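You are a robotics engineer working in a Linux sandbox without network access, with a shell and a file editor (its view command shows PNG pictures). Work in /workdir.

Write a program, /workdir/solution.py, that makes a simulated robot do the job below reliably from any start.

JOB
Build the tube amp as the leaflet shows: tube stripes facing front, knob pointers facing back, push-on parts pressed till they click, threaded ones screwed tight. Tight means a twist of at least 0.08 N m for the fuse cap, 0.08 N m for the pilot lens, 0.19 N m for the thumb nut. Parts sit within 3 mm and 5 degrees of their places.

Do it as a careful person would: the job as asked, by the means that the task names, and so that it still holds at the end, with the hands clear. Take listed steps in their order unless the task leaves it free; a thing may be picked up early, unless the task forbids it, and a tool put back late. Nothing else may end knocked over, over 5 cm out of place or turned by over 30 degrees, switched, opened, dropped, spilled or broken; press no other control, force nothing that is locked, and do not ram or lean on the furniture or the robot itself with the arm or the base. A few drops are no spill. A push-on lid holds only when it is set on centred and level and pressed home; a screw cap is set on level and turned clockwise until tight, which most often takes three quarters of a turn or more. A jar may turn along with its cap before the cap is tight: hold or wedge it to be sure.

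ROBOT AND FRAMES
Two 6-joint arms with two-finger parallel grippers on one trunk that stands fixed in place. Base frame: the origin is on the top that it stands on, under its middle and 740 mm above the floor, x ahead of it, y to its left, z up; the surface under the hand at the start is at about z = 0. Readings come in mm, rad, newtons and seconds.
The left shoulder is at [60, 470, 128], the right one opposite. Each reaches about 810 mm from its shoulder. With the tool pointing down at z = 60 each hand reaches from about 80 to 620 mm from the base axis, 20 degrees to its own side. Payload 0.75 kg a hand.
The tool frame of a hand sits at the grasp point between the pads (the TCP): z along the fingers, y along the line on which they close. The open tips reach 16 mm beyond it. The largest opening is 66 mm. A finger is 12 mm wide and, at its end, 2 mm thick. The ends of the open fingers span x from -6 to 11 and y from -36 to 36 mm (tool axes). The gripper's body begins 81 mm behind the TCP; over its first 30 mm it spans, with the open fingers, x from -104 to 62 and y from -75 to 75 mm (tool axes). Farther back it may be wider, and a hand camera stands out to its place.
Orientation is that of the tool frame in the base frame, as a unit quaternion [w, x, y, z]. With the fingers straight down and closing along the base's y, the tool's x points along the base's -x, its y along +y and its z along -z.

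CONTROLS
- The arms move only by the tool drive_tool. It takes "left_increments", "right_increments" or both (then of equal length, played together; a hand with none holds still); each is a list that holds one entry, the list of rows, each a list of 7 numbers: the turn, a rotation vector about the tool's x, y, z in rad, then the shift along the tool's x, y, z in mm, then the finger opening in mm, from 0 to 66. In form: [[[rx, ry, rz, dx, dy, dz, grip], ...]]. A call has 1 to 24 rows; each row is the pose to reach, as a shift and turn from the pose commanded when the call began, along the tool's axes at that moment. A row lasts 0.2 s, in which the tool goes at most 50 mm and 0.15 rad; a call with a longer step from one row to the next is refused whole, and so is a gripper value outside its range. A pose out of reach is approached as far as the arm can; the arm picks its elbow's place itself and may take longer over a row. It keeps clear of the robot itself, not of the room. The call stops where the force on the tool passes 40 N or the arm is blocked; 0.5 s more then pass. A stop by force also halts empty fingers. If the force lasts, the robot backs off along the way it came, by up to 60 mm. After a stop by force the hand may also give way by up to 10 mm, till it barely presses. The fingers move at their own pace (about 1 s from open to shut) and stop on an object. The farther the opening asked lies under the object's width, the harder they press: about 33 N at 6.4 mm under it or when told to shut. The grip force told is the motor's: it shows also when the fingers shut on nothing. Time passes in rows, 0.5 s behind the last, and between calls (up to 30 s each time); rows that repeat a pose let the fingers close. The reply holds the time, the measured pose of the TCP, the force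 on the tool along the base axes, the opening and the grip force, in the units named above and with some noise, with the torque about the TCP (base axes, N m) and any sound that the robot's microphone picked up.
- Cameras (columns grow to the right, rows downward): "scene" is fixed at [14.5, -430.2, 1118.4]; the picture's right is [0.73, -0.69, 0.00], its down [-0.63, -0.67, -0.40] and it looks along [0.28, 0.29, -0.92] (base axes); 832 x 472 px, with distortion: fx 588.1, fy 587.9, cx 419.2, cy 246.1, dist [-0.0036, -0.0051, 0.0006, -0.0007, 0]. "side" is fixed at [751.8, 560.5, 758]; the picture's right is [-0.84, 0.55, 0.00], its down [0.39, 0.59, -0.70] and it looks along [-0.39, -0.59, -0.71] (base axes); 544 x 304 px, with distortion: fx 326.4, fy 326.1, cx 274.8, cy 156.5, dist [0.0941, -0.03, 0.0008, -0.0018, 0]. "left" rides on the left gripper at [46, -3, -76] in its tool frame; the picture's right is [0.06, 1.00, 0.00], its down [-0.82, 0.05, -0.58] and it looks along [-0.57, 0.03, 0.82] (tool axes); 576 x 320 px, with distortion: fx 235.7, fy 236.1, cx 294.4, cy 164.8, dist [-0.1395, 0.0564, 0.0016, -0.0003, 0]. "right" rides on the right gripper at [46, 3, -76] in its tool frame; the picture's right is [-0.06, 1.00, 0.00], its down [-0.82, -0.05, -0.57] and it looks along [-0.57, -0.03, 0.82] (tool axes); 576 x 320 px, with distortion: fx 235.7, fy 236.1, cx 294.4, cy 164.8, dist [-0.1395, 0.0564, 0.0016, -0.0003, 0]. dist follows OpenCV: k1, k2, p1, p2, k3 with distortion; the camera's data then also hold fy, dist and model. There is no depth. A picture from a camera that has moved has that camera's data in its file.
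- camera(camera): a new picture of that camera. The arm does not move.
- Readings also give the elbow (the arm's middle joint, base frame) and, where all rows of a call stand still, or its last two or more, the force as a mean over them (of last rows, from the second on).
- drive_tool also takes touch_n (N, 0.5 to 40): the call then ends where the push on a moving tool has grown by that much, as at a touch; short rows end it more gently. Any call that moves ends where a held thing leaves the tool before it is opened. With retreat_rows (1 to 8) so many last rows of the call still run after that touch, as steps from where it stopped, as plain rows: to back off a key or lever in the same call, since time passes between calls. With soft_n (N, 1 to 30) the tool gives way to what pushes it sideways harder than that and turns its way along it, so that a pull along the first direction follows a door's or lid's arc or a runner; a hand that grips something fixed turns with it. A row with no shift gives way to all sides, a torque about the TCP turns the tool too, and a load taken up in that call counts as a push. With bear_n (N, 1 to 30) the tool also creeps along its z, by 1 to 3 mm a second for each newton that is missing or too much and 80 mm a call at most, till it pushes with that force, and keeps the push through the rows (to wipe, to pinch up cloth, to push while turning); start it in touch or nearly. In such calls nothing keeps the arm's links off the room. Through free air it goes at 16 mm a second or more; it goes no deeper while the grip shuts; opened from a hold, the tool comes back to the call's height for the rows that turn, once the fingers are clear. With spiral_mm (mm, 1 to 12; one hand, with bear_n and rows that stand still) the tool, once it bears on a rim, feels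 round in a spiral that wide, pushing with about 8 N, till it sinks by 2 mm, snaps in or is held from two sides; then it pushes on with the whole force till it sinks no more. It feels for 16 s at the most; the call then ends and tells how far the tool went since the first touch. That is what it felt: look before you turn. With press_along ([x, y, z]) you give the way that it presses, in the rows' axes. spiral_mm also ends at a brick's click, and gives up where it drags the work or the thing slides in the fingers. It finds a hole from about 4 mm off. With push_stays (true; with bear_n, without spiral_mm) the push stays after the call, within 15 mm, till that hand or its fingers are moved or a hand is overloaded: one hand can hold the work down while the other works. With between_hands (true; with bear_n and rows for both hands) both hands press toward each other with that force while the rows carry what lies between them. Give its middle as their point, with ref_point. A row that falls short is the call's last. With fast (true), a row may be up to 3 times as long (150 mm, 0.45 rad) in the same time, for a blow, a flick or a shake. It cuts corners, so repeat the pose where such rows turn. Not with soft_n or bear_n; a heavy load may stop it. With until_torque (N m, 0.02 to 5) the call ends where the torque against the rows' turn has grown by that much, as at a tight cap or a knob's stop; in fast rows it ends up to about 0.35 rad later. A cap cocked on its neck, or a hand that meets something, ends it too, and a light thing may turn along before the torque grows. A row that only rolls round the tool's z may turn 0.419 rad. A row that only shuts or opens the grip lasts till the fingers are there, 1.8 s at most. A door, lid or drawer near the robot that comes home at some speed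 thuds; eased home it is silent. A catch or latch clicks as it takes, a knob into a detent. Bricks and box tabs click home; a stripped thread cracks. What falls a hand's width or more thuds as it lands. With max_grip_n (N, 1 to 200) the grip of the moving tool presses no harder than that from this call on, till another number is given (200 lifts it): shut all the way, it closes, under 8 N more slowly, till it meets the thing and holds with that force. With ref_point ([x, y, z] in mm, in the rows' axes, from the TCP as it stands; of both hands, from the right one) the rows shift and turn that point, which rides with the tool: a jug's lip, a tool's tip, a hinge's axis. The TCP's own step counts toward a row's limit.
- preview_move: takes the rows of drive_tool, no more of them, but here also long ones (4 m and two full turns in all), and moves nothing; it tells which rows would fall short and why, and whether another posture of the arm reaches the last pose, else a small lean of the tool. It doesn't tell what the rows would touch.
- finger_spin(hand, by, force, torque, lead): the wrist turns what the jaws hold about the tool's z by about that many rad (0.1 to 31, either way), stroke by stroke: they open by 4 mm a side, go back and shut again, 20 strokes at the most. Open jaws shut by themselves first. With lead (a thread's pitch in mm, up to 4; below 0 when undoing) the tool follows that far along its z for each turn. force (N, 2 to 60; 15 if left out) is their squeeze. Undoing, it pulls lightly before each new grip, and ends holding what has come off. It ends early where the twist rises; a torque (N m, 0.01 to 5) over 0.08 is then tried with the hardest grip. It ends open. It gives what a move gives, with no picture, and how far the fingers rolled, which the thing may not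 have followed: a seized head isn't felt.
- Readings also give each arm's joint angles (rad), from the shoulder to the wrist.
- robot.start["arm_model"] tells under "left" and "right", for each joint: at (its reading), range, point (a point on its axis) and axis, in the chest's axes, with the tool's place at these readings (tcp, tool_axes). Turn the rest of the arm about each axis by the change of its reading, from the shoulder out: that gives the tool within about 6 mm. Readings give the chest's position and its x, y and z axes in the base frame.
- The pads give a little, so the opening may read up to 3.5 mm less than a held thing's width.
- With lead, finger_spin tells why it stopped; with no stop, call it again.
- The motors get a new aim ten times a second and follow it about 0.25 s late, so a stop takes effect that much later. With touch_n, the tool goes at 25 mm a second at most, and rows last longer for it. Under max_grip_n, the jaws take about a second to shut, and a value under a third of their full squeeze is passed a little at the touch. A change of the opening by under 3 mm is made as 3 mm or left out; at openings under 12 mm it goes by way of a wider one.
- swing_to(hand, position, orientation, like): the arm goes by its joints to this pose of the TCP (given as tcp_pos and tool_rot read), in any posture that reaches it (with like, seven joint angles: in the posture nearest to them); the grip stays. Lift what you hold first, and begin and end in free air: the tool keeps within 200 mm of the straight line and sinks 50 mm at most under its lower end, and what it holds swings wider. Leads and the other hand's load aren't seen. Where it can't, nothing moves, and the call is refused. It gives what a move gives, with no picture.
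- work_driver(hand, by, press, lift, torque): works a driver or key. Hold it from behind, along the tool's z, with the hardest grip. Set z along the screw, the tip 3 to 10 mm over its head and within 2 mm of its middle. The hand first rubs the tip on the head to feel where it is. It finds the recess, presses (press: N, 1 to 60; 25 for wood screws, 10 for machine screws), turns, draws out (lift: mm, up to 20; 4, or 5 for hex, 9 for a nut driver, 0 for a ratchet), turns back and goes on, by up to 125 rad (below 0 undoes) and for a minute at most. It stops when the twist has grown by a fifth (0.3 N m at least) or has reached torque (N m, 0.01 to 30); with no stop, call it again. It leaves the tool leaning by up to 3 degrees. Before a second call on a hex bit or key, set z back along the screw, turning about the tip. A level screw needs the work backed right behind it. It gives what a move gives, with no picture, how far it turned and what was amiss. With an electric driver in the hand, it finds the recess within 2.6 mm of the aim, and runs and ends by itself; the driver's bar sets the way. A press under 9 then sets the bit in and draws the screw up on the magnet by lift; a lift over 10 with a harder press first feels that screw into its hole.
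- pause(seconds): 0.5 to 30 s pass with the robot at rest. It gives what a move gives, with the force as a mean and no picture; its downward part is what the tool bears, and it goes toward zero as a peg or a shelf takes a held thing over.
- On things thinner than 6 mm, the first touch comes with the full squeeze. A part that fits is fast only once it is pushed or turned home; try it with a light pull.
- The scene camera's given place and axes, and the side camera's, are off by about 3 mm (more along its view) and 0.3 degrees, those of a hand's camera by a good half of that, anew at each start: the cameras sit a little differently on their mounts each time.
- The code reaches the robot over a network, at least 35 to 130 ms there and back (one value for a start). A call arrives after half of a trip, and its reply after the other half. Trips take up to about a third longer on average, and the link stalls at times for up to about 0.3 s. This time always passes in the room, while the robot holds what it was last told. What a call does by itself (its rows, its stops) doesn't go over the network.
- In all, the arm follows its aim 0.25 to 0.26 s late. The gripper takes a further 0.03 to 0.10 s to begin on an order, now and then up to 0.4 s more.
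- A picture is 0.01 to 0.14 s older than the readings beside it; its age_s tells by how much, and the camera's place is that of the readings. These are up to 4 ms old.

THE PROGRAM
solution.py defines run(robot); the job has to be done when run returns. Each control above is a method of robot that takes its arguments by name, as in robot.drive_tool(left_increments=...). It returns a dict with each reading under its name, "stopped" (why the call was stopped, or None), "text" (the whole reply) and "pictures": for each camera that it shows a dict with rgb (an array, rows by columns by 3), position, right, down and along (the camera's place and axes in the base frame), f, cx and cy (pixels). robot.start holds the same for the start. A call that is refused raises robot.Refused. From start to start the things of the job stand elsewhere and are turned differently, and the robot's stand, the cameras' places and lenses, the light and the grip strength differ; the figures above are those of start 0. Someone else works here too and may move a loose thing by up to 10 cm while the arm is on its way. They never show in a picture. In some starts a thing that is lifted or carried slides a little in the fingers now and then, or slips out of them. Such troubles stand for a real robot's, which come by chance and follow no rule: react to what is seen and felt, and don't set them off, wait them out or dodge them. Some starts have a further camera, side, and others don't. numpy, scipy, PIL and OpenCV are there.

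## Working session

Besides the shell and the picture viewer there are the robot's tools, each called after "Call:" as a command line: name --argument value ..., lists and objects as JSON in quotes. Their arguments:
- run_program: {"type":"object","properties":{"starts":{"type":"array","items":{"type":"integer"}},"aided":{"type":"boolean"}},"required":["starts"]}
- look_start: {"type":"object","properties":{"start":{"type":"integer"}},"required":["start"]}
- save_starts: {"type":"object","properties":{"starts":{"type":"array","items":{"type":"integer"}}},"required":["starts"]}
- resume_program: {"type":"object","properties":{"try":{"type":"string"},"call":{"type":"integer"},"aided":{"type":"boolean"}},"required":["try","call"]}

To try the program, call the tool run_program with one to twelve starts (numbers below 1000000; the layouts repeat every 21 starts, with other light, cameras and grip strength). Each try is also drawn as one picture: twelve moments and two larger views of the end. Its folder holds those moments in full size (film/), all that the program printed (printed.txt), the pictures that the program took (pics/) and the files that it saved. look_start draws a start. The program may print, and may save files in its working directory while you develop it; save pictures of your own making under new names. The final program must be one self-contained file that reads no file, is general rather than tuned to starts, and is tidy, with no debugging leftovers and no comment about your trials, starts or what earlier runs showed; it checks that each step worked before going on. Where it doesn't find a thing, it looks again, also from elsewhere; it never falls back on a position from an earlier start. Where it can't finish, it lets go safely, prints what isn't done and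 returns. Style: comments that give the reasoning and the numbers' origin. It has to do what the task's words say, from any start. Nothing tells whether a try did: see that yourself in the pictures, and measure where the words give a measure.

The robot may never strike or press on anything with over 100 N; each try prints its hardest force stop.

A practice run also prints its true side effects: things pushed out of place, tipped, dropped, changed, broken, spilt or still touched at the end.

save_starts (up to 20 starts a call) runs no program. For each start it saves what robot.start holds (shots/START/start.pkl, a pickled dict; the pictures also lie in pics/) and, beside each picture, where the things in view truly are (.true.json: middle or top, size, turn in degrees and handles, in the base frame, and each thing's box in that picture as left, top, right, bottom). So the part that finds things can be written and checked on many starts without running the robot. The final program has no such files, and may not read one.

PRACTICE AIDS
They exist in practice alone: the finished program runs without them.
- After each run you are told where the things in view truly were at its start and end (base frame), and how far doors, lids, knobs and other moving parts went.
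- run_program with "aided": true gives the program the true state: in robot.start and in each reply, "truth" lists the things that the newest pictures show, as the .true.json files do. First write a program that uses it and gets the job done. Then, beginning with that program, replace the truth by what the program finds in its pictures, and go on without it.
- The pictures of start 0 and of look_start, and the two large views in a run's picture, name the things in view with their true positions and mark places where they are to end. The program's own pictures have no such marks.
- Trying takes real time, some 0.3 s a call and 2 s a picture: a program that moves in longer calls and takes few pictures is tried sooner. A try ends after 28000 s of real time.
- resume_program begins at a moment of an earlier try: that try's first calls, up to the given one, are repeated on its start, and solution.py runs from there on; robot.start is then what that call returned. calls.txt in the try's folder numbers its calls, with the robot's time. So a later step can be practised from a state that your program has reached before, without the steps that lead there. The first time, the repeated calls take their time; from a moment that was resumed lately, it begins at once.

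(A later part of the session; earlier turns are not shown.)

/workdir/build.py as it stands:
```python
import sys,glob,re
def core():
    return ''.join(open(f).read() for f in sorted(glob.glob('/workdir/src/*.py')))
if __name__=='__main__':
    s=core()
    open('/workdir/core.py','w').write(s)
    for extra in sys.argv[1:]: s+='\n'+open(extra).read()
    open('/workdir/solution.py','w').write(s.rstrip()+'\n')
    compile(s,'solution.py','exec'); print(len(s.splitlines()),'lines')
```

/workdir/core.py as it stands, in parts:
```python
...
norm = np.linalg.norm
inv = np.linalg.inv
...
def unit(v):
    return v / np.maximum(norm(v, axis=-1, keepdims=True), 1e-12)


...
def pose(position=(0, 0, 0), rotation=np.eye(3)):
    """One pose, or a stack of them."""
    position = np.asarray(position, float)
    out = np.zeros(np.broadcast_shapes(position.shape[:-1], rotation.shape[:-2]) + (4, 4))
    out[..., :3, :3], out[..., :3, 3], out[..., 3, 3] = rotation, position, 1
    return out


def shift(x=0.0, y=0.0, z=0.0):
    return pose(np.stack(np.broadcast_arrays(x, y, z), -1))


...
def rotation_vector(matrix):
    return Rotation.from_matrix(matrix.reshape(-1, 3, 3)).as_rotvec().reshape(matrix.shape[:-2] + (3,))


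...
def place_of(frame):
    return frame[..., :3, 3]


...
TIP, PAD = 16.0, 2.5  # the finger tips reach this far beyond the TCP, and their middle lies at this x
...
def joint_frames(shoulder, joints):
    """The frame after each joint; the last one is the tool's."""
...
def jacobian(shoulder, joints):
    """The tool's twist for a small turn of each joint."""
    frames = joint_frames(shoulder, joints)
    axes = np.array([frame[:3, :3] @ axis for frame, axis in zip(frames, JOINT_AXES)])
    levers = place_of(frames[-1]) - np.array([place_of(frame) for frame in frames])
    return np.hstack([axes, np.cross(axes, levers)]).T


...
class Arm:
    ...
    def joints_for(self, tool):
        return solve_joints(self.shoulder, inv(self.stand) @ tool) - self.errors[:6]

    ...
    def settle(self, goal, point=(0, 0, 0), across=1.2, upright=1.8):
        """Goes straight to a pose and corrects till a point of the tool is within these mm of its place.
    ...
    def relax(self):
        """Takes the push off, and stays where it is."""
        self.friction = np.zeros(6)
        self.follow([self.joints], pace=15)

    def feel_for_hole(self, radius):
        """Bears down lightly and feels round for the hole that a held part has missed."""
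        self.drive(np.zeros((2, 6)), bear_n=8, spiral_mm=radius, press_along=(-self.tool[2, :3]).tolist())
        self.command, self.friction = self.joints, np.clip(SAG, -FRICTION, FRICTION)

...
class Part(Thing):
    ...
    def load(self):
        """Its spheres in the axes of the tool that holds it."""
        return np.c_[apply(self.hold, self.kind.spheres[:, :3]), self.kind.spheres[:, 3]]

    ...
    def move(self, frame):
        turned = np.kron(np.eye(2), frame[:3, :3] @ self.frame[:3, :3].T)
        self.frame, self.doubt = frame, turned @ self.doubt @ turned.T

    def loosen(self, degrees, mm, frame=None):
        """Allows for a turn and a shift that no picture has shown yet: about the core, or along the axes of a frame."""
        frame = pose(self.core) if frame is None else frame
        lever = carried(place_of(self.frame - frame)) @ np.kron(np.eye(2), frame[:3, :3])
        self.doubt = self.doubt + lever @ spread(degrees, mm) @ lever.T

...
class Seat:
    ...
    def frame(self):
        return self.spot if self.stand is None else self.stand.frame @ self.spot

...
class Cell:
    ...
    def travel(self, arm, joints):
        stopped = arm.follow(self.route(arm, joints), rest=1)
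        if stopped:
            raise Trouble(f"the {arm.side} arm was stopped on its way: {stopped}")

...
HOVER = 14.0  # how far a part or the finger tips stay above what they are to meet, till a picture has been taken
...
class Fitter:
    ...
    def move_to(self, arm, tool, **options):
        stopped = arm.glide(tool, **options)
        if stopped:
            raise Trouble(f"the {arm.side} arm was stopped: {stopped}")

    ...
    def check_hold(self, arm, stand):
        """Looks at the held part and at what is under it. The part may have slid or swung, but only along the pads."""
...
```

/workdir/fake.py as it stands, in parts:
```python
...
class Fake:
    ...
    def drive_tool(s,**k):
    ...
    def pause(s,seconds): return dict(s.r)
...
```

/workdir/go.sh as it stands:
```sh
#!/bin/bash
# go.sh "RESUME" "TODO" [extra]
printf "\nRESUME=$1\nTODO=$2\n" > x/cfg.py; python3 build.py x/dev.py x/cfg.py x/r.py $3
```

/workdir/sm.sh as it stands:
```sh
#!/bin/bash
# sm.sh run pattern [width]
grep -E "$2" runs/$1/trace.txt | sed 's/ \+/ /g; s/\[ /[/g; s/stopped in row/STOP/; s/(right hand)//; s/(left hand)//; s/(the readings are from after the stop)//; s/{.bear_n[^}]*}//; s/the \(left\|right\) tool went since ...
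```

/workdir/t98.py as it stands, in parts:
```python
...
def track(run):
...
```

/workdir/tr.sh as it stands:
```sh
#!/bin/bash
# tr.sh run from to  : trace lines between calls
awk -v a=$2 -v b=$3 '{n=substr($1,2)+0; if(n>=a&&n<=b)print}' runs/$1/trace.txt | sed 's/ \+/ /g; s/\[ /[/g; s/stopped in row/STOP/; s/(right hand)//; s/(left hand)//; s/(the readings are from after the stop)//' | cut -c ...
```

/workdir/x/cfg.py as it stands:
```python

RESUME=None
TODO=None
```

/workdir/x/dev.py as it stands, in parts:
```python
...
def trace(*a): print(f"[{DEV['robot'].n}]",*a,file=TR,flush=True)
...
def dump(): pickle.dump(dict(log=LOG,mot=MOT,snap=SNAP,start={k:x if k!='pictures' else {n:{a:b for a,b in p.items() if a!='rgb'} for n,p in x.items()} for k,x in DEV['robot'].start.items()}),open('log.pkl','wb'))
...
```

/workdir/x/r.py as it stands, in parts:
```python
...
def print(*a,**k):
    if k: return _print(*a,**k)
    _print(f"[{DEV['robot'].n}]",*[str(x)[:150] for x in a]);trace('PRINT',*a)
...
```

```bash
cd /workdir && cat > t99.py <<'E'
from t98 import *
import glob
R=[]
for run in sorted(glob.glob('runs/0[34][90]_*')):
    last={}
    for m in track(run[5:]):
        p=last.get(m['h']);last[m['h']]=m
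        if not p: continue
        m['dq']=m['q']-p['q'];m['dl']=m['qc']-m['q']-p['qc']+p['q'];m['free']=m['tag'].endswith(('grip>move_to','grip>settle','open_and_rise>move_to')) and not m['reset'] and 'screw' not in m['tag']
        if m['free'] and p.get('free') is not None and not p['reset'] and np.abs(m['dq']).max()<0.15 and m['n']-p['n']==1: R.append((m,p))
print(len(R))
dq=np.array([m['dq'] for m,p in R])*1e3;pq=np.array([p['dq'] for m,p in R])*1e3;dl=np.array([m['dl'] for m,p in R])*1e3
for j in range(6):
    for name,s in(('same',(dq[:,j]*pq[:,j]>0)),('flip',(dq[:,j]*pq[:,j]<0))):
        s=s&(abs(dq[:,j])>4)&(abs(pq[:,j])>4);v=dl[s,j]*np.sign(dq[s,j]);print(j,name,s.sum(),f'{np.median(v):.1f} sd {v.std():.1f} mad {1.48*np.median(abs(v-np.median(v))):.1f}',end='   ')
    print()
# in Cartesian terms, where no joint has turned round
s=((dq*pq>0)|(abs(dq)<1.5)).all(1);C=[]
for (m,p),ok in zip(R,s):
    if ok: T=joint_frames(m['sh'],m['q'])[-1];t=jacobian(m['sh'],m['q'])@m['dl'];C.append(np.r_[1e3*T[:3,:3].T@t[:3],T[:3,:3].T@t[3:]])
C=np.array(C);print(len(C),'tool axes: sd',C.std(0),'mad',1.48*np.median(abs(C),0));print(np.corrcoef(C.T))
print(np.corrcoef(dl[s].T))
m=R[5][0];print(m['rows'][-1],m['r'])
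E
python3 t99.py; grep -n "" runs/040_start178/calls.txt | sed -n 636,638p | cut -c1-400
```

```text
564
0 same 20 -3.5 sd 3.8 mad 3.9   0 flip 52 1.9 sd 3.2 mad 2.0   
1 same 210 -1.5 sd 3.7 mad 3.3   1 flip 47 28.9 sd 7.1 mad 7.1   
2 same 215 nan sd nan mad nan   2 flip 61 11.3 sd 9.3 mad 7.1   
3 same 121 -1.8 sd 5.7 mad 4.8   3 flip 89 0.2 sd 6.1 mad 4.1   
4 same 228 -0.7 sd 73.4 mad 4.3   4 flip 92 3.7 sd 5.6 mad 4.4   
5 same 138 -2.6 sd 7.6 mad 6.5   5 flip 120 1.9 sd 6.8 mad 5.3   
88 tool axes: sd [  nan   nan   nan   nan   nan   nan] mad [  nan   nan   nan   nan   nan   nan]
[[  nan   nan   nan   nan   nan   nan]
 [  nan   nan   nan   nan   nan   nan]
 [  nan   nan   nan   nan   nan   nan]
 [  nan   nan   nan   nan   nan   nan]
 [  nan   nan   nan   nan   nan   nan]
 [  nan   nan   nan   nan   nan   nan]]
[[  1.0   nan   nan   0.1   0.1  -0.1]
 [  nan   nan   nan   nan   nan   nan]
 [  nan   nan   nan   nan   nan   nan]
 [  0.1   nan   nan   1.0   1.0  -1.0]
 [  0.1   nan   nan   1.0   1.0  -1.0]
 [ -0.1   nan   nan  -1.0  -1.0   1.0]]
[-0.02048702678572052, 0.007445958725492344, 0.0024528226067796577, 1.3216050865939053, 3.0645089739277296, -35.5734694690244, 31.4] {'stopped': None, 'time': 942.2, 'right_tcp_pos': [346.8, -116.0, 102.1], 'right_tool_rot': [-0.015, 0.53, 0.847, 0.026], 'right_ft_force': [-0.4, 1.7, -5.9], 'right_wrist_torque': [0.19, -0.22, 0.01], 'right_width': 31.2, 'right_grasp_force': 0.0, 'right_joint angles': [0.874, 0.351, 0.0, 1.517, 0.04, 1.227, 1.977], 'right_elbow': [162.1, -348.1, 389.0], "right joints allow a turn about the tool's z of": [1.047, -4.887]}
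636:636 1354.6 s drive_tool
637:637 1355.5 s drive_tool
638:638 1355.6 s camera
```

```bash
cd /workdir && sed -i "s/and m\['n'\]-p\['n'\]==1:/and m['n']-p['n']==1 and np.abs(m['dl']).max()<0.08:/" t99.py && cat >> t99.py <<'E'
# my joint angles against the robot's own
for m,p in R[:400:60]: print(1e3*(np.array(m['r'][m['h']+'_joint angles'])[[0,1,3,4,5,6]]-m['q']))
E
python3 t99.py | grep -v stopped
```

```text
563
0 same 20 -3.5 sd 3.8 mad 3.9   0 flip 52 1.9 sd 3.2 mad 2.0   
1 same 210 -1.5 sd 3.7 mad 3.3   1 flip 47 28.9 sd 7.1 mad 7.1   
2 same 214 -0.7 sd 4.5 mad 3.8   2 flip 61 11.3 sd 9.3 mad 7.1   
3 same 121 -1.8 sd 5.7 mad 4.8   3 flip 89 0.2 sd 6.1 mad 4.1   
4 same 227 -0.8 sd 4.6 mad 4.3   4 flip 92 3.7 sd 5.6 mad 4.4   
5 same 138 -2.6 sd 7.6 mad 6.5   5 flip 120 1.9 sd 6.8 mad 5.3   
87 tool axes: sd [  7.8   8.9   5.3   2.1   1.4   5.3] mad [  5.2   4.7   5.6   1.1   0.9   1.2]
[[  1.0   0.2  -0.4   0.0  -0.3  -0.2]
 [  0.2   1.0   0.0   0.3  -0.2   0.2]
 [ -0.4   0.0   1.0   0.2   0.1   0.2]
 [  0.0   0.3   0.2   1.0  -0.0   0.6]
 [ -0.3  -0.2   0.1  -0.0   1.0   0.0]
 [ -0.2   0.2   0.2   0.6   0.0   1.0]]
[[  1.0   0.1  -0.0  -0.6  -0.0   0.6]
 [  0.1   1.0  -0.2  -0.1   0.2   0.1]
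 [ -0.0  -0.2   1.0   0.1  -0.8   0.0]
 [ -0.6  -0.1   0.1   1.0  -0.2  -0.8]
 [ -0.0   0.2  -0.8  -0.2   1.0  -0.1]
 [  0.6   0.1   0.0  -0.8  -0.1   1.0]]
[  0.4   0.4  -2.1   0.6   0.8  -0.5]
[2070.4   0.6   1.0 -880.4  -1.3 4738.8]
[1911.9  -0.4   1.0 2730.9  -0.4 -3572.9]
[  1.3  -0.1   1.6   0.6  -0.8  -1.1]
[1469.8   1.5  -0.3 2560.7   0.9 1103.3]
[2324.8  -0.7  -0.4 -1381.1  -1.5 3681.8]
[1615.6  -0.5  -0.4 -1342.9   2.7 2529.8]
```

```bash
cd /workdir && cat > x/probe.py <<'E'

import pickle
def run(robot):
    out=[];side='right'
    def go(rows,tag,**o):
        r=robot.drive_tool(right_increments=[[list(map(float,row))+[66] for row in rows]],**o);out.append((tag,np.array(rows,float),{k:r[k] for k in r if k.startswith(side) or k=='time'}))
    def wait(tag,s=1):
        r=robot.pause(seconds=s);out.append((tag,np.zeros((1,6)),{k:r[k] for k in r if k.startswith(side) or k=='time'}))
    Z6=np.zeros(6);D=np.array([0,0,0,0,0,1.])
    go([[0,0,0,0,0,-20],[0,0,0,0,0,-40]],'up');wait('w');go([D*10,D*20,D*30,D*30],'down');wait('w');wait('w',3)
    for i in range(14): go([D*1.5,D*1.5],'1.5')
    wait('w');wait('w',3)
    for i in range(10): go([D*0.5,D*0.5],'0.5')
    for i in range(6): go([Z6,Z6],'zero')
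    for i in range(6): go([D*0.02,D*0.02],'0.02')
    for i in range(8): go([D*1.5,D*3,D*3,D*3,D*3],'3+rest')
    for i in range(8): go([D*3],'3 norest')
    for i in range(14): go([[0,0,0,0,1,0]]*2,'side')
    for i in range(14): go([[0,0,0,0,-1,0]]*2,'side-')
    for i in range(12): go([[0,0,0,1,0,0]]*2,'rad')
    for i in range(12): go([[0,0,0,-1,0,0]]*2,'rad-')
    pickle.dump((robot.start['arm_model'],robot.start['chest position'],out),open('probe.pkl','wb'))
E
python3 build.py x/probe.py; ./tr.sh 040_start178 632 640
```

```text
2288 lines
[632] l set_in>travel 20 t1351 p[-13.8 -54.7 183.2] w29.0 F[0.8 -0.9 3.9] Tz0.07/-0.09 
[633] l set_in>travel 2 t1352 p[-15.2 -53.9 160.6] w29.0 F[0.3 -2.1 3.6] Tz0.04/-0.12 
[634] look l 
[634] SIGHT True 0.97 moved [0.4 -0.2 0. 0.6 1.4 -0.9] TRUE-est [-0. 0.4 0.5] tilt 0/1
[635] l lower>settle 2 t1354 p[-8.7 -55.3 149.4] w29.0 F[0.7 -1.4 4.5] Tz0.06/-0.15 
[636] l lower>settle 2 t1355 p[-11.1 -53.9 146.2] w29.0 F[5.4 -11.7 -1.2] Tz0.05/0.06 
[637] l lower>settle 2 t1356 p[-10.4 -54.9 152.7] w29.0 F[0.1 1.7 -5.1] Tz-0.04/0.11 
[638] look l 
[638] SIGHT True 0.94 moved [-0.1 -0.1 0. 0.2 0.5 0. ] TRUE-est [-0.2 -0.3 0.7] tilt 0/0
[639] l lower>move_to 7 t1358 p[-11.8 -56.1 144.6] w29.0 F[2.3 -3.3 3. ] Tz0.02/-0.12 
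[640] l lower>move_to 14 t1361 p[-10.4 -54.7 110.3] w29.0 F[1.3 -1.9 4.2] Tz0.03/-0.15 
```

Call:
run_program --starts '[0]' --aided true

```text
start 0: the program ran to its end; ended at 117 s after 111 calls; force stops 0; side effects: none; picture: runs/041_start0/film.png
truly, at the start (base frame, mm): amp chassis middle [307.0, -47.0, 90.0], turned 5.0 degrees; tube guard middle [351.0, -458.0, 24.0], turned -1.0 degrees; small tube middle [244.0, 307.0, 38.0], turned -90.0 degrees; tube shield middle [435.0, 213.0, 23.0], turned -47.0 degrees; small tube middle [244.0, 245.0, 38.0], turned -90.0 degrees; tube shield middle [427.0, 325.0, 23.0], turned 166.0 degrees; small tube middle [244.0, 183.0, 38.0], turned -90.0 degrees; tube shield middle [372.0, 183.0, 39.0], turned -90.0 degrees; power tube middle [308.0, 245.0, 56.0], turned -65.0 degrees; power tube middle [308.0, 183.0, 56.0], turned -125.0 degrees; rectifier tube middle [308.0, 307.0, 52.0], turned -75.0 degrees; filter capacitor middle [398.0, 279.0, 22.0], turned 79.0 degrees; filter capacitor middle [432.0, 157.0, 22.0], turned 144.0 degrees; amp knob middle [257.0, -329.0, 17.0], turned -141.0 degrees; amp knob middle [317.0, -330.0, 17.0], turned -61.0 degrees; amp knob middle [377.0, -330.0, 17.0], turned -21.0 degrees
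truly, at the end (base frame, mm): amp chassis middle [307.0, -47.0, 90.0], turned 5.0 degrees; tube guard middle [351.0, -458.0, 24.0], turned -1.0 degrees; small tube middle [244.0, 307.0, 38.0], turned -90.0 degrees; tube shield middle [435.0, 213.0, 23.0], turned -47.0 degrees; small tube middle [244.0, 245.0, 38.0], turned -90.0 degrees; tube shield middle [427.0, 325.0, 23.0], turned 166.0 degrees; small tube middle [244.0, 183.0, 38.0], turned -90.0 degrees; tube shield middle [372.0, 183.0, 39.0], turned -90.0 degrees; power tube middle [308.0, 245.0, 56.0], turned -65.0 degrees; power tube middle [308.0, 183.0, 56.0], turned -125.0 degrees; rectifier tube middle [308.0, 307.0, 52.0], turned -75.0 degrees; filter capacitor middle [398.0, 279.0, 22.0], turned 79.0 degrees; filter capacitor middle [432.0, 157.0, 22.0], turned 144.0 degrees; amp knob middle [257.0, -329.0, 17.0], turned -141.0 degrees; amp knob middle [317.0, -330.0, 17.0], turned -61.0 degrees; amp knob middle [377.0, -330.0, 17.0], turned -21.0 degrees
```

```bash
cd /workdir && cat > t100.py <<'E'
import pickle,sys
from core import *
np.set_printoptions(suppress=True,linewidth=220,formatter={'float':lambda x:f'{x:5.1f}'})
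am,ch,out=pickle.load(open(sys.argv[1]+'/probe.pkl','rb'));sh=np.add(ch,am['right']['point'][1]);P=None
for tag,rows,r in out:
    w,*x=r['right_tool_rot'];T=pose(r['right_tcp_pos'],Rotation.from_quat([*x,w]).as_matrix());q=np.array(r['right_joint angles'])[[0,1,3,4,5,6]]
    if P is not None:
        d=inv(P)@T;print(tag.ljust(8),'d',place_of(d),'rot',1e3*rotation_vector(d[:3,:3]),'dq',1e3*(q-Q))
    P,Q=T,q
E
python3 t100.py runs/041_start0
```

```text
w        d [  0.3  -0.0  -2.3] rot [ -4.0  -2.0   0.0] dq [  0.0   2.0 -10.0   0.0   4.0   0.0]
down     d [ -2.0   2.7  46.7] rot [ 26.0  18.0  -2.0] dq [  0.0 -119.0 392.0   0.0 -239.0   0.0]
w        d [  0.1  -0.2  -0.4] rot [  0.0  -0.0   0.0] dq [  0.0  -2.0   2.0   0.0  -2.0   0.0]
w        d [  0.2  -0.2  -1.1] rot [ -2.0  -2.0   0.0] dq [  0.0  -2.0   0.0   0.0   0.0   0.0]
1.5      d [ -0.0   0.0   1.4] rot [  2.0   2.0  -0.0] dq [  0.0  -1.0   5.0   0.0  -4.0  -1.0]
1.5      d [ -0.3   0.3   1.7] rot [  0.0  -0.0   0.0] dq [  0.0   0.0   7.0   0.0  -5.0   0.0]
1.5      d [ -0.0   0.5   1.8] rot [  0.0  -0.0   0.0] dq [  0.0  -4.0  13.0   0.0  -8.0   0.0]
1.5      d [  0.7  -0.7   1.9] rot [  0.0  -0.0   0.0] dq [  0.0  -9.0  22.0   0.0 -13.0   0.0]
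1.5      d [  0.0  -0.1  -0.1] rot [  0.0  -0.0   0.0] dq [  0.0   0.0   0.0   0.0  -1.0   0.0]
1.5      d [ -0.6   0.4   2.0] rot [  0.0  -0.0   0.0] dq [  0.0   0.0   7.0   0.0  -9.0   0.0]
1.5      d [ -0.1  -0.0   3.0] rot [  0.0  -0.0   0.0] dq [  0.0  -5.0  18.0   0.0 -12.0   0.0]
1.5      d [  0.4  -0.1   1.1] rot [  0.0  -0.0   0.0] dq [  0.0  -2.0   8.0   0.0  -6.0   0.0]
1.5      d [ -0.2  -0.2   1.6] rot [  0.0  -0.0   0.0] dq [  0.0  -3.0   9.0   0.0  -7.0   0.0]
1.5      d [  0.1  -0.1  -0.1] rot [  0.0  -0.0   0.0] dq [  0.0  -2.0   4.0   0.0  -1.0   0.0]
1.5      d [ -0.1   0.6   2.0] rot [ -2.0  -2.0   0.0] dq [  0.0   0.0   8.0   0.0  -9.0   0.0]
1.5      d [  0.4  -0.5   2.0] rot [  2.0   2.0  -0.0] dq [  0.0  -5.0  14.0   0.0  -9.0   0.0]
1.5      d [ -0.4   0.6   0.8] rot [ -2.0  -2.0   0.0] dq [  0.0   0.0   4.0   0.0  -3.0   0.0]
1.5      d [ -0.0  -0.0   2.3] rot [ -0.0   2.0  -0.0] dq [  0.0   0.0   9.0   0.0  -7.0   0.0]
w        d [  0.1  -0.1  -0.1] rot [ -0.0  -0.0  -0.0] dq [ -2.0  -2.0   0.0   0.0  -2.0   0.0]
w        d [  0.0  -0.3  -0.7] rot [ -0.0  -2.0   2.0] dq [  0.0  -2.0   3.0   0.0   0.0   0.0]
0.5      d [  0.0  -0.1  -0.1] rot [  0.0  -0.0   0.0] dq [  0.0   0.0   0.0   2.0   0.0   0.0]
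0.5      d [  0.0   0.1  -0.0] rot [ -2.0   2.0  -0.0] dq [  0.0   0.0   0.0   0.0  -2.0   0.0]
0.5      d [  0.0  -0.1  -0.1] rot [  0.0  -0.0   0.0] dq [  0.0  -1.0   2.0   0.0   0.0   0.0]
0.5      d [ -0.1   0.3   1.3] rot [  2.0  -2.0   0.0] dq [  0.0   0.0   5.0   0.0  -3.0   0.0]
0.5      d [  0.1  -0.0   1.8] rot [  0.0  -0.0   0.0] dq [  0.0   0.0   5.0   0.0  -6.0   0.0]
0.5      d [  0.0   0.0   0.0] rot [  0.0  -0.0   0.0] dq [  0.0   0.0   2.0   0.0  -1.0   0.0]
0.5      d [  0.1  -0.1  -0.1] rot [  0.0  -0.0   0.0] dq [  0.0  -2.0   0.0   0.0   0.0   0.0]
0.5      d [ -0.1   0.2   0.3] rot [ -2.0  -0.0  -2.0] dq [  0.0   0.0   2.0   0.0  -2.0   0.0]
0.5      d [ -0.2  -0.1   1.1] rot [  0.0   0.0  -0.0] dq [  0.0   0.0   5.0   0.0  -5.0   0.0]
0.5      d [  0.1  -0.1   0.0] rot [  0.0   0.0  -0.0] dq [  0.0  -2.0   0.0   0.0   0.0   0.0]
zero     d [  0.1  -0.0  -0.1] rot [  0.0   0.0  -0.0] dq [  0.0   0.0   0.0   0.0   0.0   0.0]
zero     d [  0.0  -0.1  -0.1] rot [  0.0   0.0  -0.0] dq [  0.0   0.0   2.0   0.0   0.0   0.0]
zero     d [  0.1  -0.0  -0.1] rot [  0.0   0.0  -0.0] dq [  0.0   0.0   0.0   0.0   0.0   0.0]
zero     d [  0.0  -0.1  -0.1] rot [  0.0   0.0  -0.0] dq [  0.0  -2.0   0.0   0.0   0.0   0.0]
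zero     d [  0.1  -0.0  -0.1] rot [  0.0   0.0  -0.0] dq [  0.0   0.0   2.0   0.0   0.0   0.0]
zero     d [  0.1   0.1  -0.1] rot [ -2.0  -0.0  -0.0] dq [  0.0   0.0   0.0   0.0   0.0   0.0]
0.02     d [  0.0  -0.1  -0.1] rot [ -0.0   0.0   0.0] dq [  0.0   0.0   0.0   0.0  -2.0   0.0]
0.02     d [  0.1  -0.0  -0.2] rot [ -0.0   0.0   0.0] dq [  2.0  -1.0   0.0   0.0   0.0   0.0]
0.02     d [  0.0  -0.0  -0.1] rot [ -0.0   0.0   0.0] dq [  0.0   0.0   0.0   0.0   0.0   0.0]
0.02     d [  0.0  -0.0  -0.1] rot [ -0.0   0.0   0.0] dq [  0.0   0.0   0.0   0.0   0.0   0.0]
0.02     d [  0.1  -0.0  -0.4] rot [ -0.0   0.0   0.0] dq [  0.0   0.0   0.0   0.0   0.0   0.0]
0.02     d [  0.0  -0.0  -0.1] rot [ -2.0  -0.0  -0.0] dq [  0.0  -2.0   1.0   0.0   0.0   0.0]
3+rest   d [  0.0   0.0   4.8] rot [  6.0   2.0   0.0] dq [  0.0   0.0  16.0   0.0 -12.0   0.0]
3+rest   d [ -0.4   0.3   4.4] rot [ -0.0  -0.0  -0.0] dq [  0.0   0.0  16.0   0.0 -14.0   0.0]
3+rest   d [  0.1   0.7   1.8] rot [ -2.0  -0.0  -0.0] dq [  0.0  -2.0   8.0   0.0  -9.0   0.0]
3+rest   d [  0.1  -0.4   4.0] rot [  4.0   0.0   0.0] dq [  0.0   0.0  16.0   0.0 -10.0   0.0]
3+rest   d [  0.1   0.2   2.5] rot [ -2.0  -0.0  -0.0] dq [  0.0  -5.0  14.0   0.0 -14.0   0.0]
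3+rest   d [ -0.1  -0.1   3.4] rot [ -0.0  -0.0  -0.0] dq [  0.0  -2.0  14.0   0.0 -11.0   0.0]
3+rest   d [ -0.1   0.2   2.1] rot [ -0.0  -0.0  -0.0] dq [  0.0   0.0   9.0   0.0  -9.0   0.0]
3+rest   d [ -0.3   0.0   3.9] rot [ -0.0  -0.0  -0.0] dq [  0.0  -2.0  14.0   0.0 -12.0   0.0]
3 norest d [  0.3  -0.4   3.1] rot [  2.0   0.0   0.0] dq [  0.0  -1.0  15.0   0.0 -12.0   0.0]
3 norest d [ -0.1  -0.0   2.6] rot [  0.0  -0.0   0.0] dq [  0.0  -2.0  13.0   0.0 -10.0   0.0]
3 norest d [  0.2   0.2   2.1] rot [ -2.0  -0.0  -0.0] dq [  0.0  -2.0  10.0   0.0  -9.0   0.0]
3 norest d [ -0.3   0.4   2.7] rot [ -2.0  -0.0  -0.0] dq [  0.0   0.0   9.0   0.0 -12.0   0.0]
3 norest d [ -0.1  -0.1   3.3] rot [  0.0   0.0  -0.0] dq [  0.0  -1.0  12.0   0.0 -11.0   0.0]
3 norest d [  0.2  -0.1   5.2] rot [  2.0   0.0   0.0] dq [  0.0   0.0  18.0   0.0 -14.0   0.0]
3 norest d [ -0.1  -0.0   2.2] rot [ -0.0  -0.0  -0.0] dq [  0.0   0.0   7.0   0.0  -9.0   0.0]
3 norest d [  0.4  -0.2   2.6] rot [ -2.0  -0.0  -0.0] dq [  0.0  -4.0  13.0   0.0 -12.0   0.0]
side     d [  0.0  -0.1  -0.1] rot [  0.0   0.0  -0.0] dq [  0.0   0.0   2.0   0.0   0.0   0.0]
side     d [  0.0   0.1  -0.3] rot [  0.0   0.0  -0.0] dq [  0.0   0.0  -2.0   0.0   0.0   0.0]
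side     d [ -0.1   1.3  -1.5] rot [ -4.0  -4.0   0.0] dq [  0.0  -2.0  -3.0   0.0   0.0   1.0]
side     d [  0.2   0.7  -2.5] rot [ -2.0  -2.0   0.0] dq [  2.0   0.0  -7.0   0.0   4.0   2.0]
side     d [ -0.3   1.0  -2.6] rot [ -6.0  -4.0  -0.0] dq [  2.0   0.0 -10.0   0.0   3.0   2.0]
side     d [  0.3   0.8  -1.1] rot [ -2.0  -2.0   0.0] dq [  1.0   0.0  -4.0   0.0   0.0   0.0]
side     d [ -0.2   0.9  -2.6] rot [ -4.0  -0.0  -0.0] dq [  0.0   0.0  -9.0   0.0   5.0   2.0]
side     d [  0.4   0.7  -1.0] rot [  0.0  -2.0   0.0] dq [  0.0   0.0  -1.0   0.0   2.0   0.0]
side     d [ -0.1   0.5  -0.8] rot [ -2.0  -0.0  -0.0] dq [  2.0   0.0  -4.0   0.0   0.0   1.0]
side     d [  0.2   0.7  -1.0] rot [ -2.0  -2.0  -0.0] dq [  2.0   0.0  -3.0   0.0   2.0   0.0]
side     d [  0.6   1.3  -0.9] rot [ -2.0  -2.0   0.0] dq [  2.0   2.0  -6.0   0.0   2.0   4.0]
side     d [ -0.2   1.1  -1.1] rot [  0.0  -0.0   0.0] dq [  1.0   5.0 -10.0   0.0   5.0   2.0]
side     d [ -0.0   1.2   0.8] rot [  0.0  -0.0   0.0] dq [  0.0   5.0  -7.0   0.0   3.0   0.0]
side     d [ -0.2   0.9   0.1] rot [  0.0  -0.0   0.0] dq [  2.0   4.0  -5.0   0.0   0.0   0.0]
side-    d [ -0.0   0.1  -0.0] rot [  0.0  -0.0   0.0] dq [  0.0   0.0  -2.0   0.0   0.0   0.0]
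side-    d [ -0.0   0.0   0.1] rot [  0.0  -0.0   0.0] dq [  0.0   0.0   0.0   0.0   2.0   0.0]
side-    d [  0.1  -0.1   0.2] rot [ -0.0   2.0  -0.0] dq [  0.0   0.0   2.0   0.0  -2.0   0.0]
side-    d [  0.7  -1.2   2.7] rot [  6.0   4.0   0.0] dq [  0.0   0.0   8.0   0.0   0.0   0.0]
side-    d [  0.4  -1.5   3.1] rot [  6.0   2.0   0.0] dq [ -2.0   0.0  11.0   0.0  -3.0   0.0]
side-    d [ -0.3  -0.6   1.0] rot [  2.0   2.0  -0.0] dq [  0.0   0.0   3.0   0.0  -2.0  -2.0]
side-    d [ -0.3  -0.8   0.8] rot [  2.0   2.0  -0.0] dq [ -1.0   0.0   4.0   0.0   0.0   0.0]
side-    d [ -0.0  -0.1   0.1] rot [ -0.0   0.0   2.0] dq [  0.0   0.0   0.0   0.0  -2.0   0.0]
side-    d [  0.2  -1.3   3.5] rot [  6.0   4.0   0.0] dq [ -2.0   0.0  12.0   0.0  -3.0  -2.0]
side-    d [ -0.2  -0.8   1.4] rot [  2.0   2.0  -0.0] dq [ -2.0  -2.0   5.0   0.0  -4.0  -2.0]
side-    d [ -0.3  -0.8   1.3] rot [  0.0  -0.0   0.0] dq [ -2.0   0.0   6.0   0.0  -3.0  -1.0]
side-    d [  0.2  -1.6   0.5] rot [  4.0  -0.0   0.0] dq [  0.0  -3.0   7.0   0.0  -2.0   0.0]
side-    d [ -0.5  -0.6   0.5] rot [ -2.0  -0.0  -0.0] dq [ -1.0  -2.0   5.0   0.0  -2.0  -2.0]
side-    d [  0.4  -1.3   0.8] rot [  0.0   0.0   0.0] dq [ -2.0  -5.0  10.0   0.0  -6.0  -2.0]
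rad      d [  0.5  -0.8  -1.0] rot [  0.0   0.0   0.0] dq [  0.0  -5.0   5.0   0.0  -2.0   0.0]
rad      d [  0.0  -0.0  -0.1] rot [  0.0   0.0   0.0] dq [  0.0   0.0   2.0   0.0   0.0   0.0]
rad      d [  0.4  -0.6   0.6] rot [  0.0   0.0   0.0] dq [  0.0  -2.0   5.0   0.0  -2.0   0.0]
rad      d [  0.8   0.4  -0.2] rot [  0.0  -0.0  -2.0] dq [  2.0  -2.0   0.0   0.0   0.0   2.0]
rad      d [  0.9  -0.0  -0.4] rot [ -0.0  -0.0  -0.0] dq [  1.0  -2.0   4.0   0.0   0.0   2.0]
rad      d [  0.9  -0.4   0.3] rot [  2.0   0.0   0.0] dq [  2.0  -3.0   5.0   0.0  -2.0   1.0]
rad      d [  0.1  -0.0  -0.1] rot [  0.0  -0.0   0.0] dq [  0.0   0.0   0.0   0.0  -1.0   0.0]
rad      d [  1.5   0.2   0.3] rot [  0.0  -0.0   0.0] dq [  2.0  -4.0   7.0   0.0  -2.0   2.0]
rad      d [  1.3  -0.3   0.1] rot [ -2.0  -0.0  -0.0] dq [  2.0  -3.0   5.0   0.0  -4.0   2.0]
rad      d [  0.6   0.6  -1.5] rot [ -2.0  -0.0  -0.0] dq [  1.0  -4.0   2.0   0.0   0.0   2.0]
rad      d [  1.6  -0.2   0.9] rot [  2.0   0.0   0.0] dq [  4.0  -1.0   5.0   0.0  -1.0   1.0]
rad      d [  0.6   0.3  -0.3] rot [ -0.0  -0.0  -0.0] dq [  2.0   0.0   2.0   0.0   0.0   2.0]
rad-     d [  0.1  -0.0  -0.1] rot [ -0.0  -0.0  -0.0] dq [  0.0   0.0   0.0   0.0   0.0   0.0]
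rad-     d [  0.0  -0.0  -0.2] rot [ -0.0  -0.0  -0.0] dq [  0.0  -2.0   0.0   0.0   0.0   0.0]
rad-     d [  0.2  -0.1  -0.2] rot [ -0.0  -0.0  -0.0] dq [  0.0   0.0   0.0   0.0   0.0   0.0]
rad-     d [ -0.8  -0.3  -0.4] rot [ -2.0   0.0   2.0] dq [ -2.0   0.0   0.0   0.0   0.0   0.0]
rad-     d [ -1.4   0.1  -1.9] rot [ -4.0  -4.0   0.0] dq [ -4.0  -2.0  -5.0   0.0   0.0  -3.0]
rad-     d [ -0.2   0.2  -0.5] rot [ -0.0   0.0  -0.0] dq [  0.0   0.0  -2.0   0.0   0.0   0.0]
rad-     d [ -1.6  -0.0  -1.9] rot [ -4.0  -2.0  -2.0] dq [ -1.0   0.0  -5.0   0.0   1.0  -2.0]
rad-     d [ -1.1  -0.4  -0.8] rot [  0.0  -2.0   0.0] dq [ -2.0   0.0  -4.0   0.0   2.0  -2.0]
rad-     d [ -1.2  -0.0  -2.0] rot [ -4.0  -2.0  -0.0] dq [ -4.0   0.0  -7.0   0.0   4.0  -3.0]
rad-     d [ -0.7   0.7  -2.5] rot [ -6.0  -4.0  -0.0] dq [  0.0   0.0  -7.0   0.0   1.0   0.0]
rad-     d [ -0.9  -0.3  -0.7] rot [ -0.0   0.0   0.0] dq [ -1.0   0.0  -3.0   0.0   2.0  -2.0]
rad-     d [ -0.5  -0.4  -0.1] rot [ -0.0   0.0   0.0] dq [ -2.0   0.0   0.0   0.0   0.0  -2.0]
```

```bash
cd /workdir && tail -1 runs/040_start181/trace.txt && tail -1 runs/040_start191/trace.txt && cat > x/exp.py <<'E'

_set_in=Fitter.set_in
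def exp_set_in(self,part,move):
    cell,arm,seat=self.cell,move.arm,move.seat
    if part.kind.name!='shield' or not seat.depth or DEV.get(id(seat)): return _set_in(self,part,move)
    DEV[id(seat)]=1
    tool=lambda h: shift(z=h)@seat.frame@move.spin@inv(part.hold)
    offset=lambda: place_of(arm.tool@part.hold-seat.frame)
    def show():
        y=unit(arm.tool[:3,1]*[1,1,0]);x=np.cross(y,-Z);x*=np.sign(x@place_of(arm.tool@arm.mount-seat.frame));o=offset();return f"({o@x:.1f} {o@y:.1f} {o[2]:.1f})"
    def creep(rim,level,variant):
        deficit=0;s=show()
        for _ in range(16):
            before=offset();step=np.clip((before[2]-rim)/2.5,2,6)
            if variant=='A': goal=tool(before[2]-step)
            else: goal=pose(np.r_[-before[:2]*(norm(before[:2])>0.4),-step])@(arm.tool if before[2]<rim+7 else shift(*before[:2])@tool(before[2]))
            self.move_to(arm,goal,step=2,rest=1);s+=show()
            deficit=max(deficit+step-(before[2]-offset()[2]),0) if offset()[2]<rim+2.5 else 0
            if offset()[2]<level or deficit>2.5: break
        return s
    cell.travel(arm,arm.joints_for(tool(seat.depth+HOVER)));self.check_hold(arm,seat.stand);point=place_of(part.hold)
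    arm.settle(tool(seat.depth+6),point,2,2);self.check_hold(arm,seat.stand)
    trace('EXP top',creep(seat.rims[0],seat.rims[0]-3.5,'A'));rim=seat.rims[1]
    self.move_to(arm,tool(rim+14),step=3,rest=1)
    for n in range(10):
        c=cell.ear.clicks;v='AB'[n%2]
        self.check_hold(arm,seat.stand);s=creep(rim,rim-3.5,v);res='IN'
        if offset()[2]>rim-3.5:
            arm.feel_for_hole(1 if n%4<2 else 1.5);res=('SPIRAL' if offset()[2]<rim-3.5 else 'OUT')+('1' if n%4<2 else '1.5')+show()
        trace('EXP',v,res,'POP'*(cell.ear.clicks<c),'SNAP'*(cell.ear.clicks>c),s)
        if cell.ear.clicks>c: return
        arm.relax();c=cell.ear.clicks
        self.move_to(arm,tool(rim+14),step=3,rest=1)
        if cell.ear.clicks<c: trace('EXP POP on lifting')
        part.move(arm.tool@part.hold);part.loosen((0.2,1,0.2),(0.3,0.1,0.5),arm.tool@shift(PAD,0,8))
    self.move_to(arm,tool(seat.depth+HOVER),step=3,rest=1)
    return _set_in(self,part,move)
Fitter.set_in=exp_set_in
E
```

```text
[1686] DONE known@134 0@230 1@299 2@331 3@376 4@406 5@437 6@476 7@523 8@570 9@763 10@1164 11@1222 12@1274 13@1314 14@1370 15@1410 16@1437 17@1558 18@1683
[762] DONE known@130 0@229 1@333 2@364 3@397 4@430 5@466 6@492 7@518 8@594 9@671
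```

```bash
cd /workdir && ./go.sh "('040_start181',523)" "[8,9,10]" x/exp.py
```

```text
2450 lines
```

Call:
resume_program --try "040_start181" --call 523 --aided true

```text
start 181: the program ran to its end; ended at 3027 s after 811 calls; force stops 0; side effects: none; picture: runs/042_start181/film.png
truly, at the start (base frame, mm): amp chassis middle [325.0, -75.0, 90.0], turned -90.0 degrees; tube guard middle [340.0, -455.0, 24.0], turned 0.0 degrees; small tube middle [244.0, 307.0, 38.0], turned -90.0 degrees; tube shield middle [388.0, 326.0, 23.0], turned 80.0 degrees; small tube middle [244.0, 245.0, 38.0], turned -90.0 degrees; tube shield middle [372.0, 245.0, 39.0], turned -90.0 degrees; small tube middle [244.0, 183.0, 38.0], turned -90.0 degrees; tube shield middle [380.0, 139.0, 22.0], turned -123.0 degrees; power tube middle [308.0, 245.0, 56.0], turned -65.0 degrees; power tube middle [308.0, 183.0, 56.0], turned -125.0 degrees; rectifier tube middle [308.0, 307.0, 52.0], turned -75.0 degrees; filter capacitor middle [459.0, 283.0, 22.0], turned -77.0 degrees; filter capacitor middle [460.0, 150.0, 22.0], turned -18.0 degrees; amp knob middle [245.0, -327.0, 17.0], turned -140.0 degrees; amp knob middle [305.0, -327.0, 17.0], turned -60.0 degrees; amp knob middle [355.0, -338.0, 17.0], turned 104.0 degrees
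truly, at the end (base frame, mm): amp chassis middle [325.0, -75.0, 90.0], turned -90.0 degrees; tube guard middle [340.0, -455.0, 24.0], turned 0.0 degrees; small tube middle [265.0, -63.0, 86.0], turned 136.0 degrees; tube shield middle [265.0, -17.0, 87.0], turned -152.0 degrees; small tube middle [265.0, 30.0, 86.0], turned -140.0 degrees; tube shield middle [265.0, 29.0, 87.0], turned 4.0 degrees; small tube middle [265.0, -17.0, 87.0], turned -177.0 degrees; tube shield middle [265.0, -63.0, 87.0], turned -101.0 degrees; power tube middle [307.0, 248.0, 56.0], turned -66.0 degrees; power tube middle [306.0, 186.0, 56.0], turned -126.0 degrees; rectifier tube middle [307.0, 310.0, 52.0], turned -76.0 degrees; filter capacitor middle [458.0, 284.0, 22.0], turned -78.0 degrees; filter capacitor middle [458.0, 153.0, 22.0], turned 173.0 degrees; amp knob middle [253.0, -109.0, 68.0], turned -91.0 degrees; amp knob middle [253.0, -187.0, 68.0], turned -90.0 degrees; amp knob middle [253.0, -148.0, 68.0], turned -90.0 degrees
[793] Trouble: the left arm was stopped on its way: stopped in row 10 (left hand): the held thing left the tool; the commanded pose is now the measured one.
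[796] Trouble: no arm can press on the small tube.
[925] Trouble: the fingers find no room at the shield.
[996] Trouble: the fingers find no room at the shield.
[1005] Trouble: the fingers find no room at the shield.
[1088] Trouble: the shield does not come to its place.
[1282] Trouble: the shield has levered another part out.
['10@1332'] 3 cpu 208 wall 2193
```

```bash
cd /workdir && ./sm.sh 042_start181 "EXP|PLAN shield|heard|TROUBLE" 260
```

```text
[530] PLAN shield left cost 0.2 tilt 15/15 at [0.6 0.3 42.4] to seat stroke 0.5
[547] EXP top (1.4 -0.4 59.1)(0.2 0.1 57.1)(0.5 -0.6 52.7)(-0.4 0.6 50.3)
[555] EXP A SPIRAL1(-2.7 0.4 1.5) (0.8 0.0 24.1)(0.7 0.1 17.7)(-0.0 0.1 14.0)(-0.7 -1.6 10.0)(-0.3 -1.0 9.5)(-0.4 -0.7 9.3)
[566] EXP B SPIRAL1(-3.1 0.2 1.6) (0.9 -0.6 24.1)(-1.5 0.2 21.5)(0.0 -0.7 16.1)(-0.4 1.4 15.5)(0.0 -0.0 13.6)(-0.0 -0.5 10.3)(0.1 -0.3 9.4)(-0.7 -0.3 9.3)
[577] EXP A IN (1.0 1.3 24.5)(-1.1 0.1 20.8)(-0.2 -0.3 15.8)(1.2 0.0 14.6)(0.6 0.4 12.4)(-1.9 -0.9 11.6)(0.6 -0.4 9.4)(-0.1 -0.2 9.4)(-0.6 -0.2 5.0)
[587] EXP B IN (1.2 -0.0 17.3)(-0.1 0.0 17.8)(-2.0 0.4 16.2)(0.4 0.4 12.6)(1.1 -0.2 9.7)(-0.7 -1.0 9.6)(-0.6 0.0 5.6)(-0.8 0.1 3.9)
[597] EXP A SPIRAL1(-1.9 0.0 1.6) (1.7 -0.3 16.2)(-0.7 0.7 17.7)(0.1 1.1 14.4)(-0.5 0.1 13.3)(0.3 -0.0 11.0)(0.6 0.3 9.9)(0.5 0.4 9.8)
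[608] EXP B IN (0.3 0.0 23.4)(-1.1 0.3 21.9)(-0.5 0.2 19.6)(-0.2 -0.5 15.1)(-0.5 0.2 12.7)(0.4 0.1 10.3)(-0.2 0.1 9.4)(-0.8 0.1 6.8)(-0.7 0.1 4.9)
[618] EXP A SPIRAL1.5(-2.7 -0.1 1.7) (2.1 -0.4 16.4)(0.4 -0.6 16.2)(0.2 0.4 13.4)(-1.3 1.0 13.1)(-0.1 -0.1 10.7)(-0.4 0.1 9.7)(-0.2 -0.2 9.5)
[629] EXP B SPIRAL1.5(-2.7 0.1 1.8) (-0.2 -0.2 25.4)(-1.0 0.5 22.8)(0.0 -0.1 17.2)(0.1 -0.1 15.8)(-0.5 0.4 13.8)(0.1 -0.5 10.9)(-0.0 -0.3 9.7)(-0.6 -0.2 9.7)
[641] EXP A SPIRAL1(-1.5 -0.2 1.8) (0.7 0.2 25.9)(-1.6 0.3 20.6)(-0.5 -0.5 16.8)(-0.5 -0.7 15.6)(1.5 0.1 13.3)(0.0 0.4 11.7)(-0.2 0.8 10.2)(-1.0 0.8 9.7)(-0.9 0.7 9.6)
[652] EXP B IN (-0.4 -0.3 23.4)(-0.4 -0.2 23.5)(-2.2 0.1 19.6)(0.5 0.5 14.3)(0.2 -0.4 11.9)(0.0 -0.3 9.7)(-0.5 -0.2 8.7)(-0.5 -0.2 6.2)(-0.5 -0.1 4.4)
[677] l push_on>press 7 t1430 p[-103.7 -61.5 103.8] w28.5 F[-1.1 0.1 22.7] Tz-0.04/0.02 heard: snap
[687] PLAN shield left cost 4.5 tilt 36/60 at [-2. -0.7 31.3] to seat stroke 0.2
[694] PLAN shield left cost 4.5 tilt 36/60 at [-2. -0.7 31.3] to seat stroke 0.2
[712] EXP top (0.4 -1.5 59.5)(0.0 2.0 57.2)(0.1 -0.0 54.8)(0.1 -1.3 52.7)(0.2 0.5 49.6)
[720] EXP A SPIRAL1(-0.6 1.8 1.1) (-0.1 -0.7 22.2)(-0.5 -0.2 15.2)(-0.1 -0.3 12.2)(0.4 -0.3 9.8)(-0.7 0.0 9.0)(-0.8 0.0 9.1)
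[731] EXP B SPIRAL1(1.3 1.1 1.3) (1.3 0.2 25.2)(-0.1 2.4 25.0)(0.1 -0.7 20.0)(-0.4 -0.8 15.1)(0.2 0.6 11.7)(0.3 0.1 8.9)(0.2 0.2 9.0)(0.1 0.3 8.9)
[742] EXP A SPIRAL1.5(0.5 2.8 0.7) (-0.8 -0.5 25.1)(0.0 0.1 22.3)(0.1 2.1 21.5)(0.5 -0.1 17.3)(-0.1 -0.3 11.6)(-0.2 -0.1 10.2)(-0.3 -0.6 8.9)(-0.3 0.0 9.0)
[754] EXP B SPIRAL1.5(-0.1 2.5 0.8) (0.2 -0.8 22.3)(0.0 0.9 23.1)(0.1 0.4 18.8)(-0.1 0.3 14.4)(-0.1 0.2 12.6)(0.2 0.0 10.3)(-0.0 0.2 8.7)(-0.2 0.8 8.7)(-1.1 0.8 8.4)
[765] EXP A OUT1(-0.1 0.9 8.0) (0.9 -0.2 24.5)(-0.3 1.8 25.0)(0.3 0.1 20.5)(0.2 -0.5 12.4)(-0.8 -0.2 11.0)(0.6 0.1 9.8)(0.4 0.5 8.8)(0.2 0.6 8.8)
[771] l exp_set_in>feel_for_hole 2  t1628 p[-56.6 -65.7 87.4] w28.6 F[-1.3 -1.6 1.8] Tz-0.01/-0.03 went: [1.2, 0.3, -7.8] | heard: pop | STOP 2 : it sank and bears again, or is held from two sides
[771] EXP B SPIRAL1(-2.8 2.0 0.7) POP (0.1 -2.3 10.7)(0.4 -0.8 10.2)(-0.2 -0.4 9.2)
[783] l exp_set_in>feel_for_hole 2  t1653 p[-55.7 -68.6 84.5] w28.6 F[1.1 -1.3 -1.2] Tz0.15/-0.10 went: [0.3, -0.6, -1.3] | heard: snap | STOP 2 : it sank and bears again, or is held from two sides
[783] EXP A SPIRAL1.5(-0.7 1.9 -0.8) SNAP (2.1 -0.7 22.4)(1.6 2.6 25.3)(-0.9 -1.1 19.9)(0.1 1.2 14.0)(0.5 -1.3 11.4)(-0.5 -1.1 9.1)(0.2 1.8 7.3)(-0.2 1.3 6.5)(-0.2 1.2 6.6)
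[793] l press_on_top>travel 20 t1672 p[-71. -56.1 167.9] w16.5 F[0.8 -9.1 2.7] Tz0.00/0.07 heard: pop | STOP 10 : the held thing left the tool
[793] FILL TROUBLE the left arm was stopped on its way: STOP 10 : the held thing left the tool; the commanded pose is now the measured one
[796] PLAN_PRESS TROUBLE no arm can press on the small tube
[809] PLAN shield right cost 0.2 tilt 15/15 at [0.1 0.6 47.6] to seat stroke 1.0
[845] r push_on>press 11 t1776 p[-58.3 -60.3 109.4] w28.6 F[-5.2 -8.5 18.7] Tz0.04/0.01 heard: snap
[925] PLAN_PUSH TROUBLE the fingers find no room at the shield
[925] FILL TROUBLE the fingers find no room at the shield
[996] PLAN_PUSH TROUBLE the fingers find no room at the shield
[996] FILL TROUBLE the fingers find no room at the shield
[1005] PLAN_PUSH TROUBLE the fingers find no room at the shield
[1005] FILL TROUBLE the fingers find no room at the shield
[1088] FILL TROUBLE the shield does not come to its place
[1137] PLAN shield left cost 3.1 tilt 15/15 at [-2.4 0.2 29.4] to [138.8 -84.5 14.8] stroke 0.0
[1161] PLAN shield right cost 1.5 tilt 45/45 at [-1.8 -0.1 31.8] to seat stroke 0.2
[1177] EXP top (1.4 -2.0 59.1)(0.9 -0.4 56.5)(-0.4 0.9 53.4)(-0.8 1.0 51.0)(0.7 0.1 48.9)
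[1186] EXP A OUT1(-0.6 -0.4 9.4) (0.1 -1.9 22.6)(-0.7 0.1 16.4)(-0.7 -0.2 13.2)(0.2 0.1 11.4)(-0.0 -0.1 9.5)(-0.0 -0.1 9.5)(-0.0 -0.1 9.5)
[1194] r creep>move_to 3 t2680 p[-10.1 -53.7 102.2] w28.6 F[-0.3 -3.7 6.4] Tz0.10/-0.01 heard: pop
[1196] r exp_set_in>feel_for_hole 2  t2686 p[-10.4 -54.7 102. ] w28.5 F[3.8 3.2 0.6] Tz-0.03/0.19 went: [-0.5, 0.2, 0.0] | heard: snap | STOP 2 : it sank and bears again, or is held from two sides
[1196] EXP B OUT1(-0.9 -1.1 9.5) (1.2 -2.5 23.2)(0.5 -0.7 21.7)(0.9 -0.4 16.7)(-0.5 0.7 11.5)(0.3 -0.5 9.8)(0.5 -1.1 9.6)(-0.2 -1.1 9.4)
[1206] EXP A OUT1.5(0.3 0.1 10.7) (1.7 -2.7 24.7)(0.7 -0.9 23.0)(0.5 0.3 16.4)(-0.9 0.5 12.4)(0.6 -0.5 10.2)(0.2 -0.6 10.0)(-0.1 -0.7 9.8)
[1216] r exp_set_in>feel_for_hole 2  t2730 p[-9.9 -54.2 101.1] w28.5 F[8.2 3.2 13.6] Tz0.02/0.30 went: [-0.1, 0.2, -0.7] | heard: pop
[1216] EXP B OUT1.5(-1.0 -1.2 9.4) POP (1.5 -2.9 22.0)(0.7 -1.1 20.7)(0.3 -1.1 15.9)(0.2 -0.3 11.8)(0.2 -0.2 9.8)(0.0 -0.3 9.6)(-0.0 -0.5 9.7)
[1223] EXP A OUT1(-1.4 -0.5 9.2) (2.2 1.6 11.5)(0.9 -0.3 10.2)(-1.4 0.2 9.4)(-1.0 0.1 9.5)
[1231] EXP B OUT1(0.1 -1.4 9.7) (1.9 -0.3 12.3)(-0.4 0.7 12.9)(0.1 -1.5 9.7)(0.1 -1.4 9.6)(-0.1 -0.8 9.9)
[1239] EXP A OUT1.5(-1.2 -1.2 9.5) (2.7 -1.0 16.2)(0.1 1.0 11.1)(-0.9 0.3 9.7)(-1.2 0.0 9.5)(-1.1 -0.8 9.5)
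[1247] EXP B OUT1.5(-0.5 -1.2 9.7) (3.1 0.9 12.8)(0.3 1.7 12.2)(-0.2 -0.8 11.3)(-0.0 -1.2 10.0)(-0.0 -1.2 10.0)
[1255] EXP A OUT1(-2.4 1.1 8.8) (2.5 -0.8 12.6)(1.7 -0.3 12.3)(0.4 -0.8 10.6)(-0.2 0.0 9.7)(-0.1 0.0 9.7)
[1263] EXP B OUT1(-0.5 -1.4 10.3) (3.7 -2.2 13.1)(-0.1 -1.3 12.3)(-0.2 0.0 11.3)(0.3 -0.9 10.6)(-0.1 -1.1 10.4)
[1282] SET_IN TROUBLE the shield has levered another part out
[1282] FILL TROUBLE the shield has levered another part out
[1301] r press_on_top>press 7 t2962 p[-8.4 -56. 126.1] w9.0 F[0.3 -4.5 20.1] Tz-0.03/0.03 heard: snap
[1309] PLAN shield right cost 1.5 tilt 45/45 at [-1.8 -0.2 31.8] to seat stroke 0.5
[1328] r push_on>press 7 t3014 p[-8.5 -64. 93.7] w28.6 F[-1. -3.6 18.1] Tz-0.07/0.26 heard: snap
```

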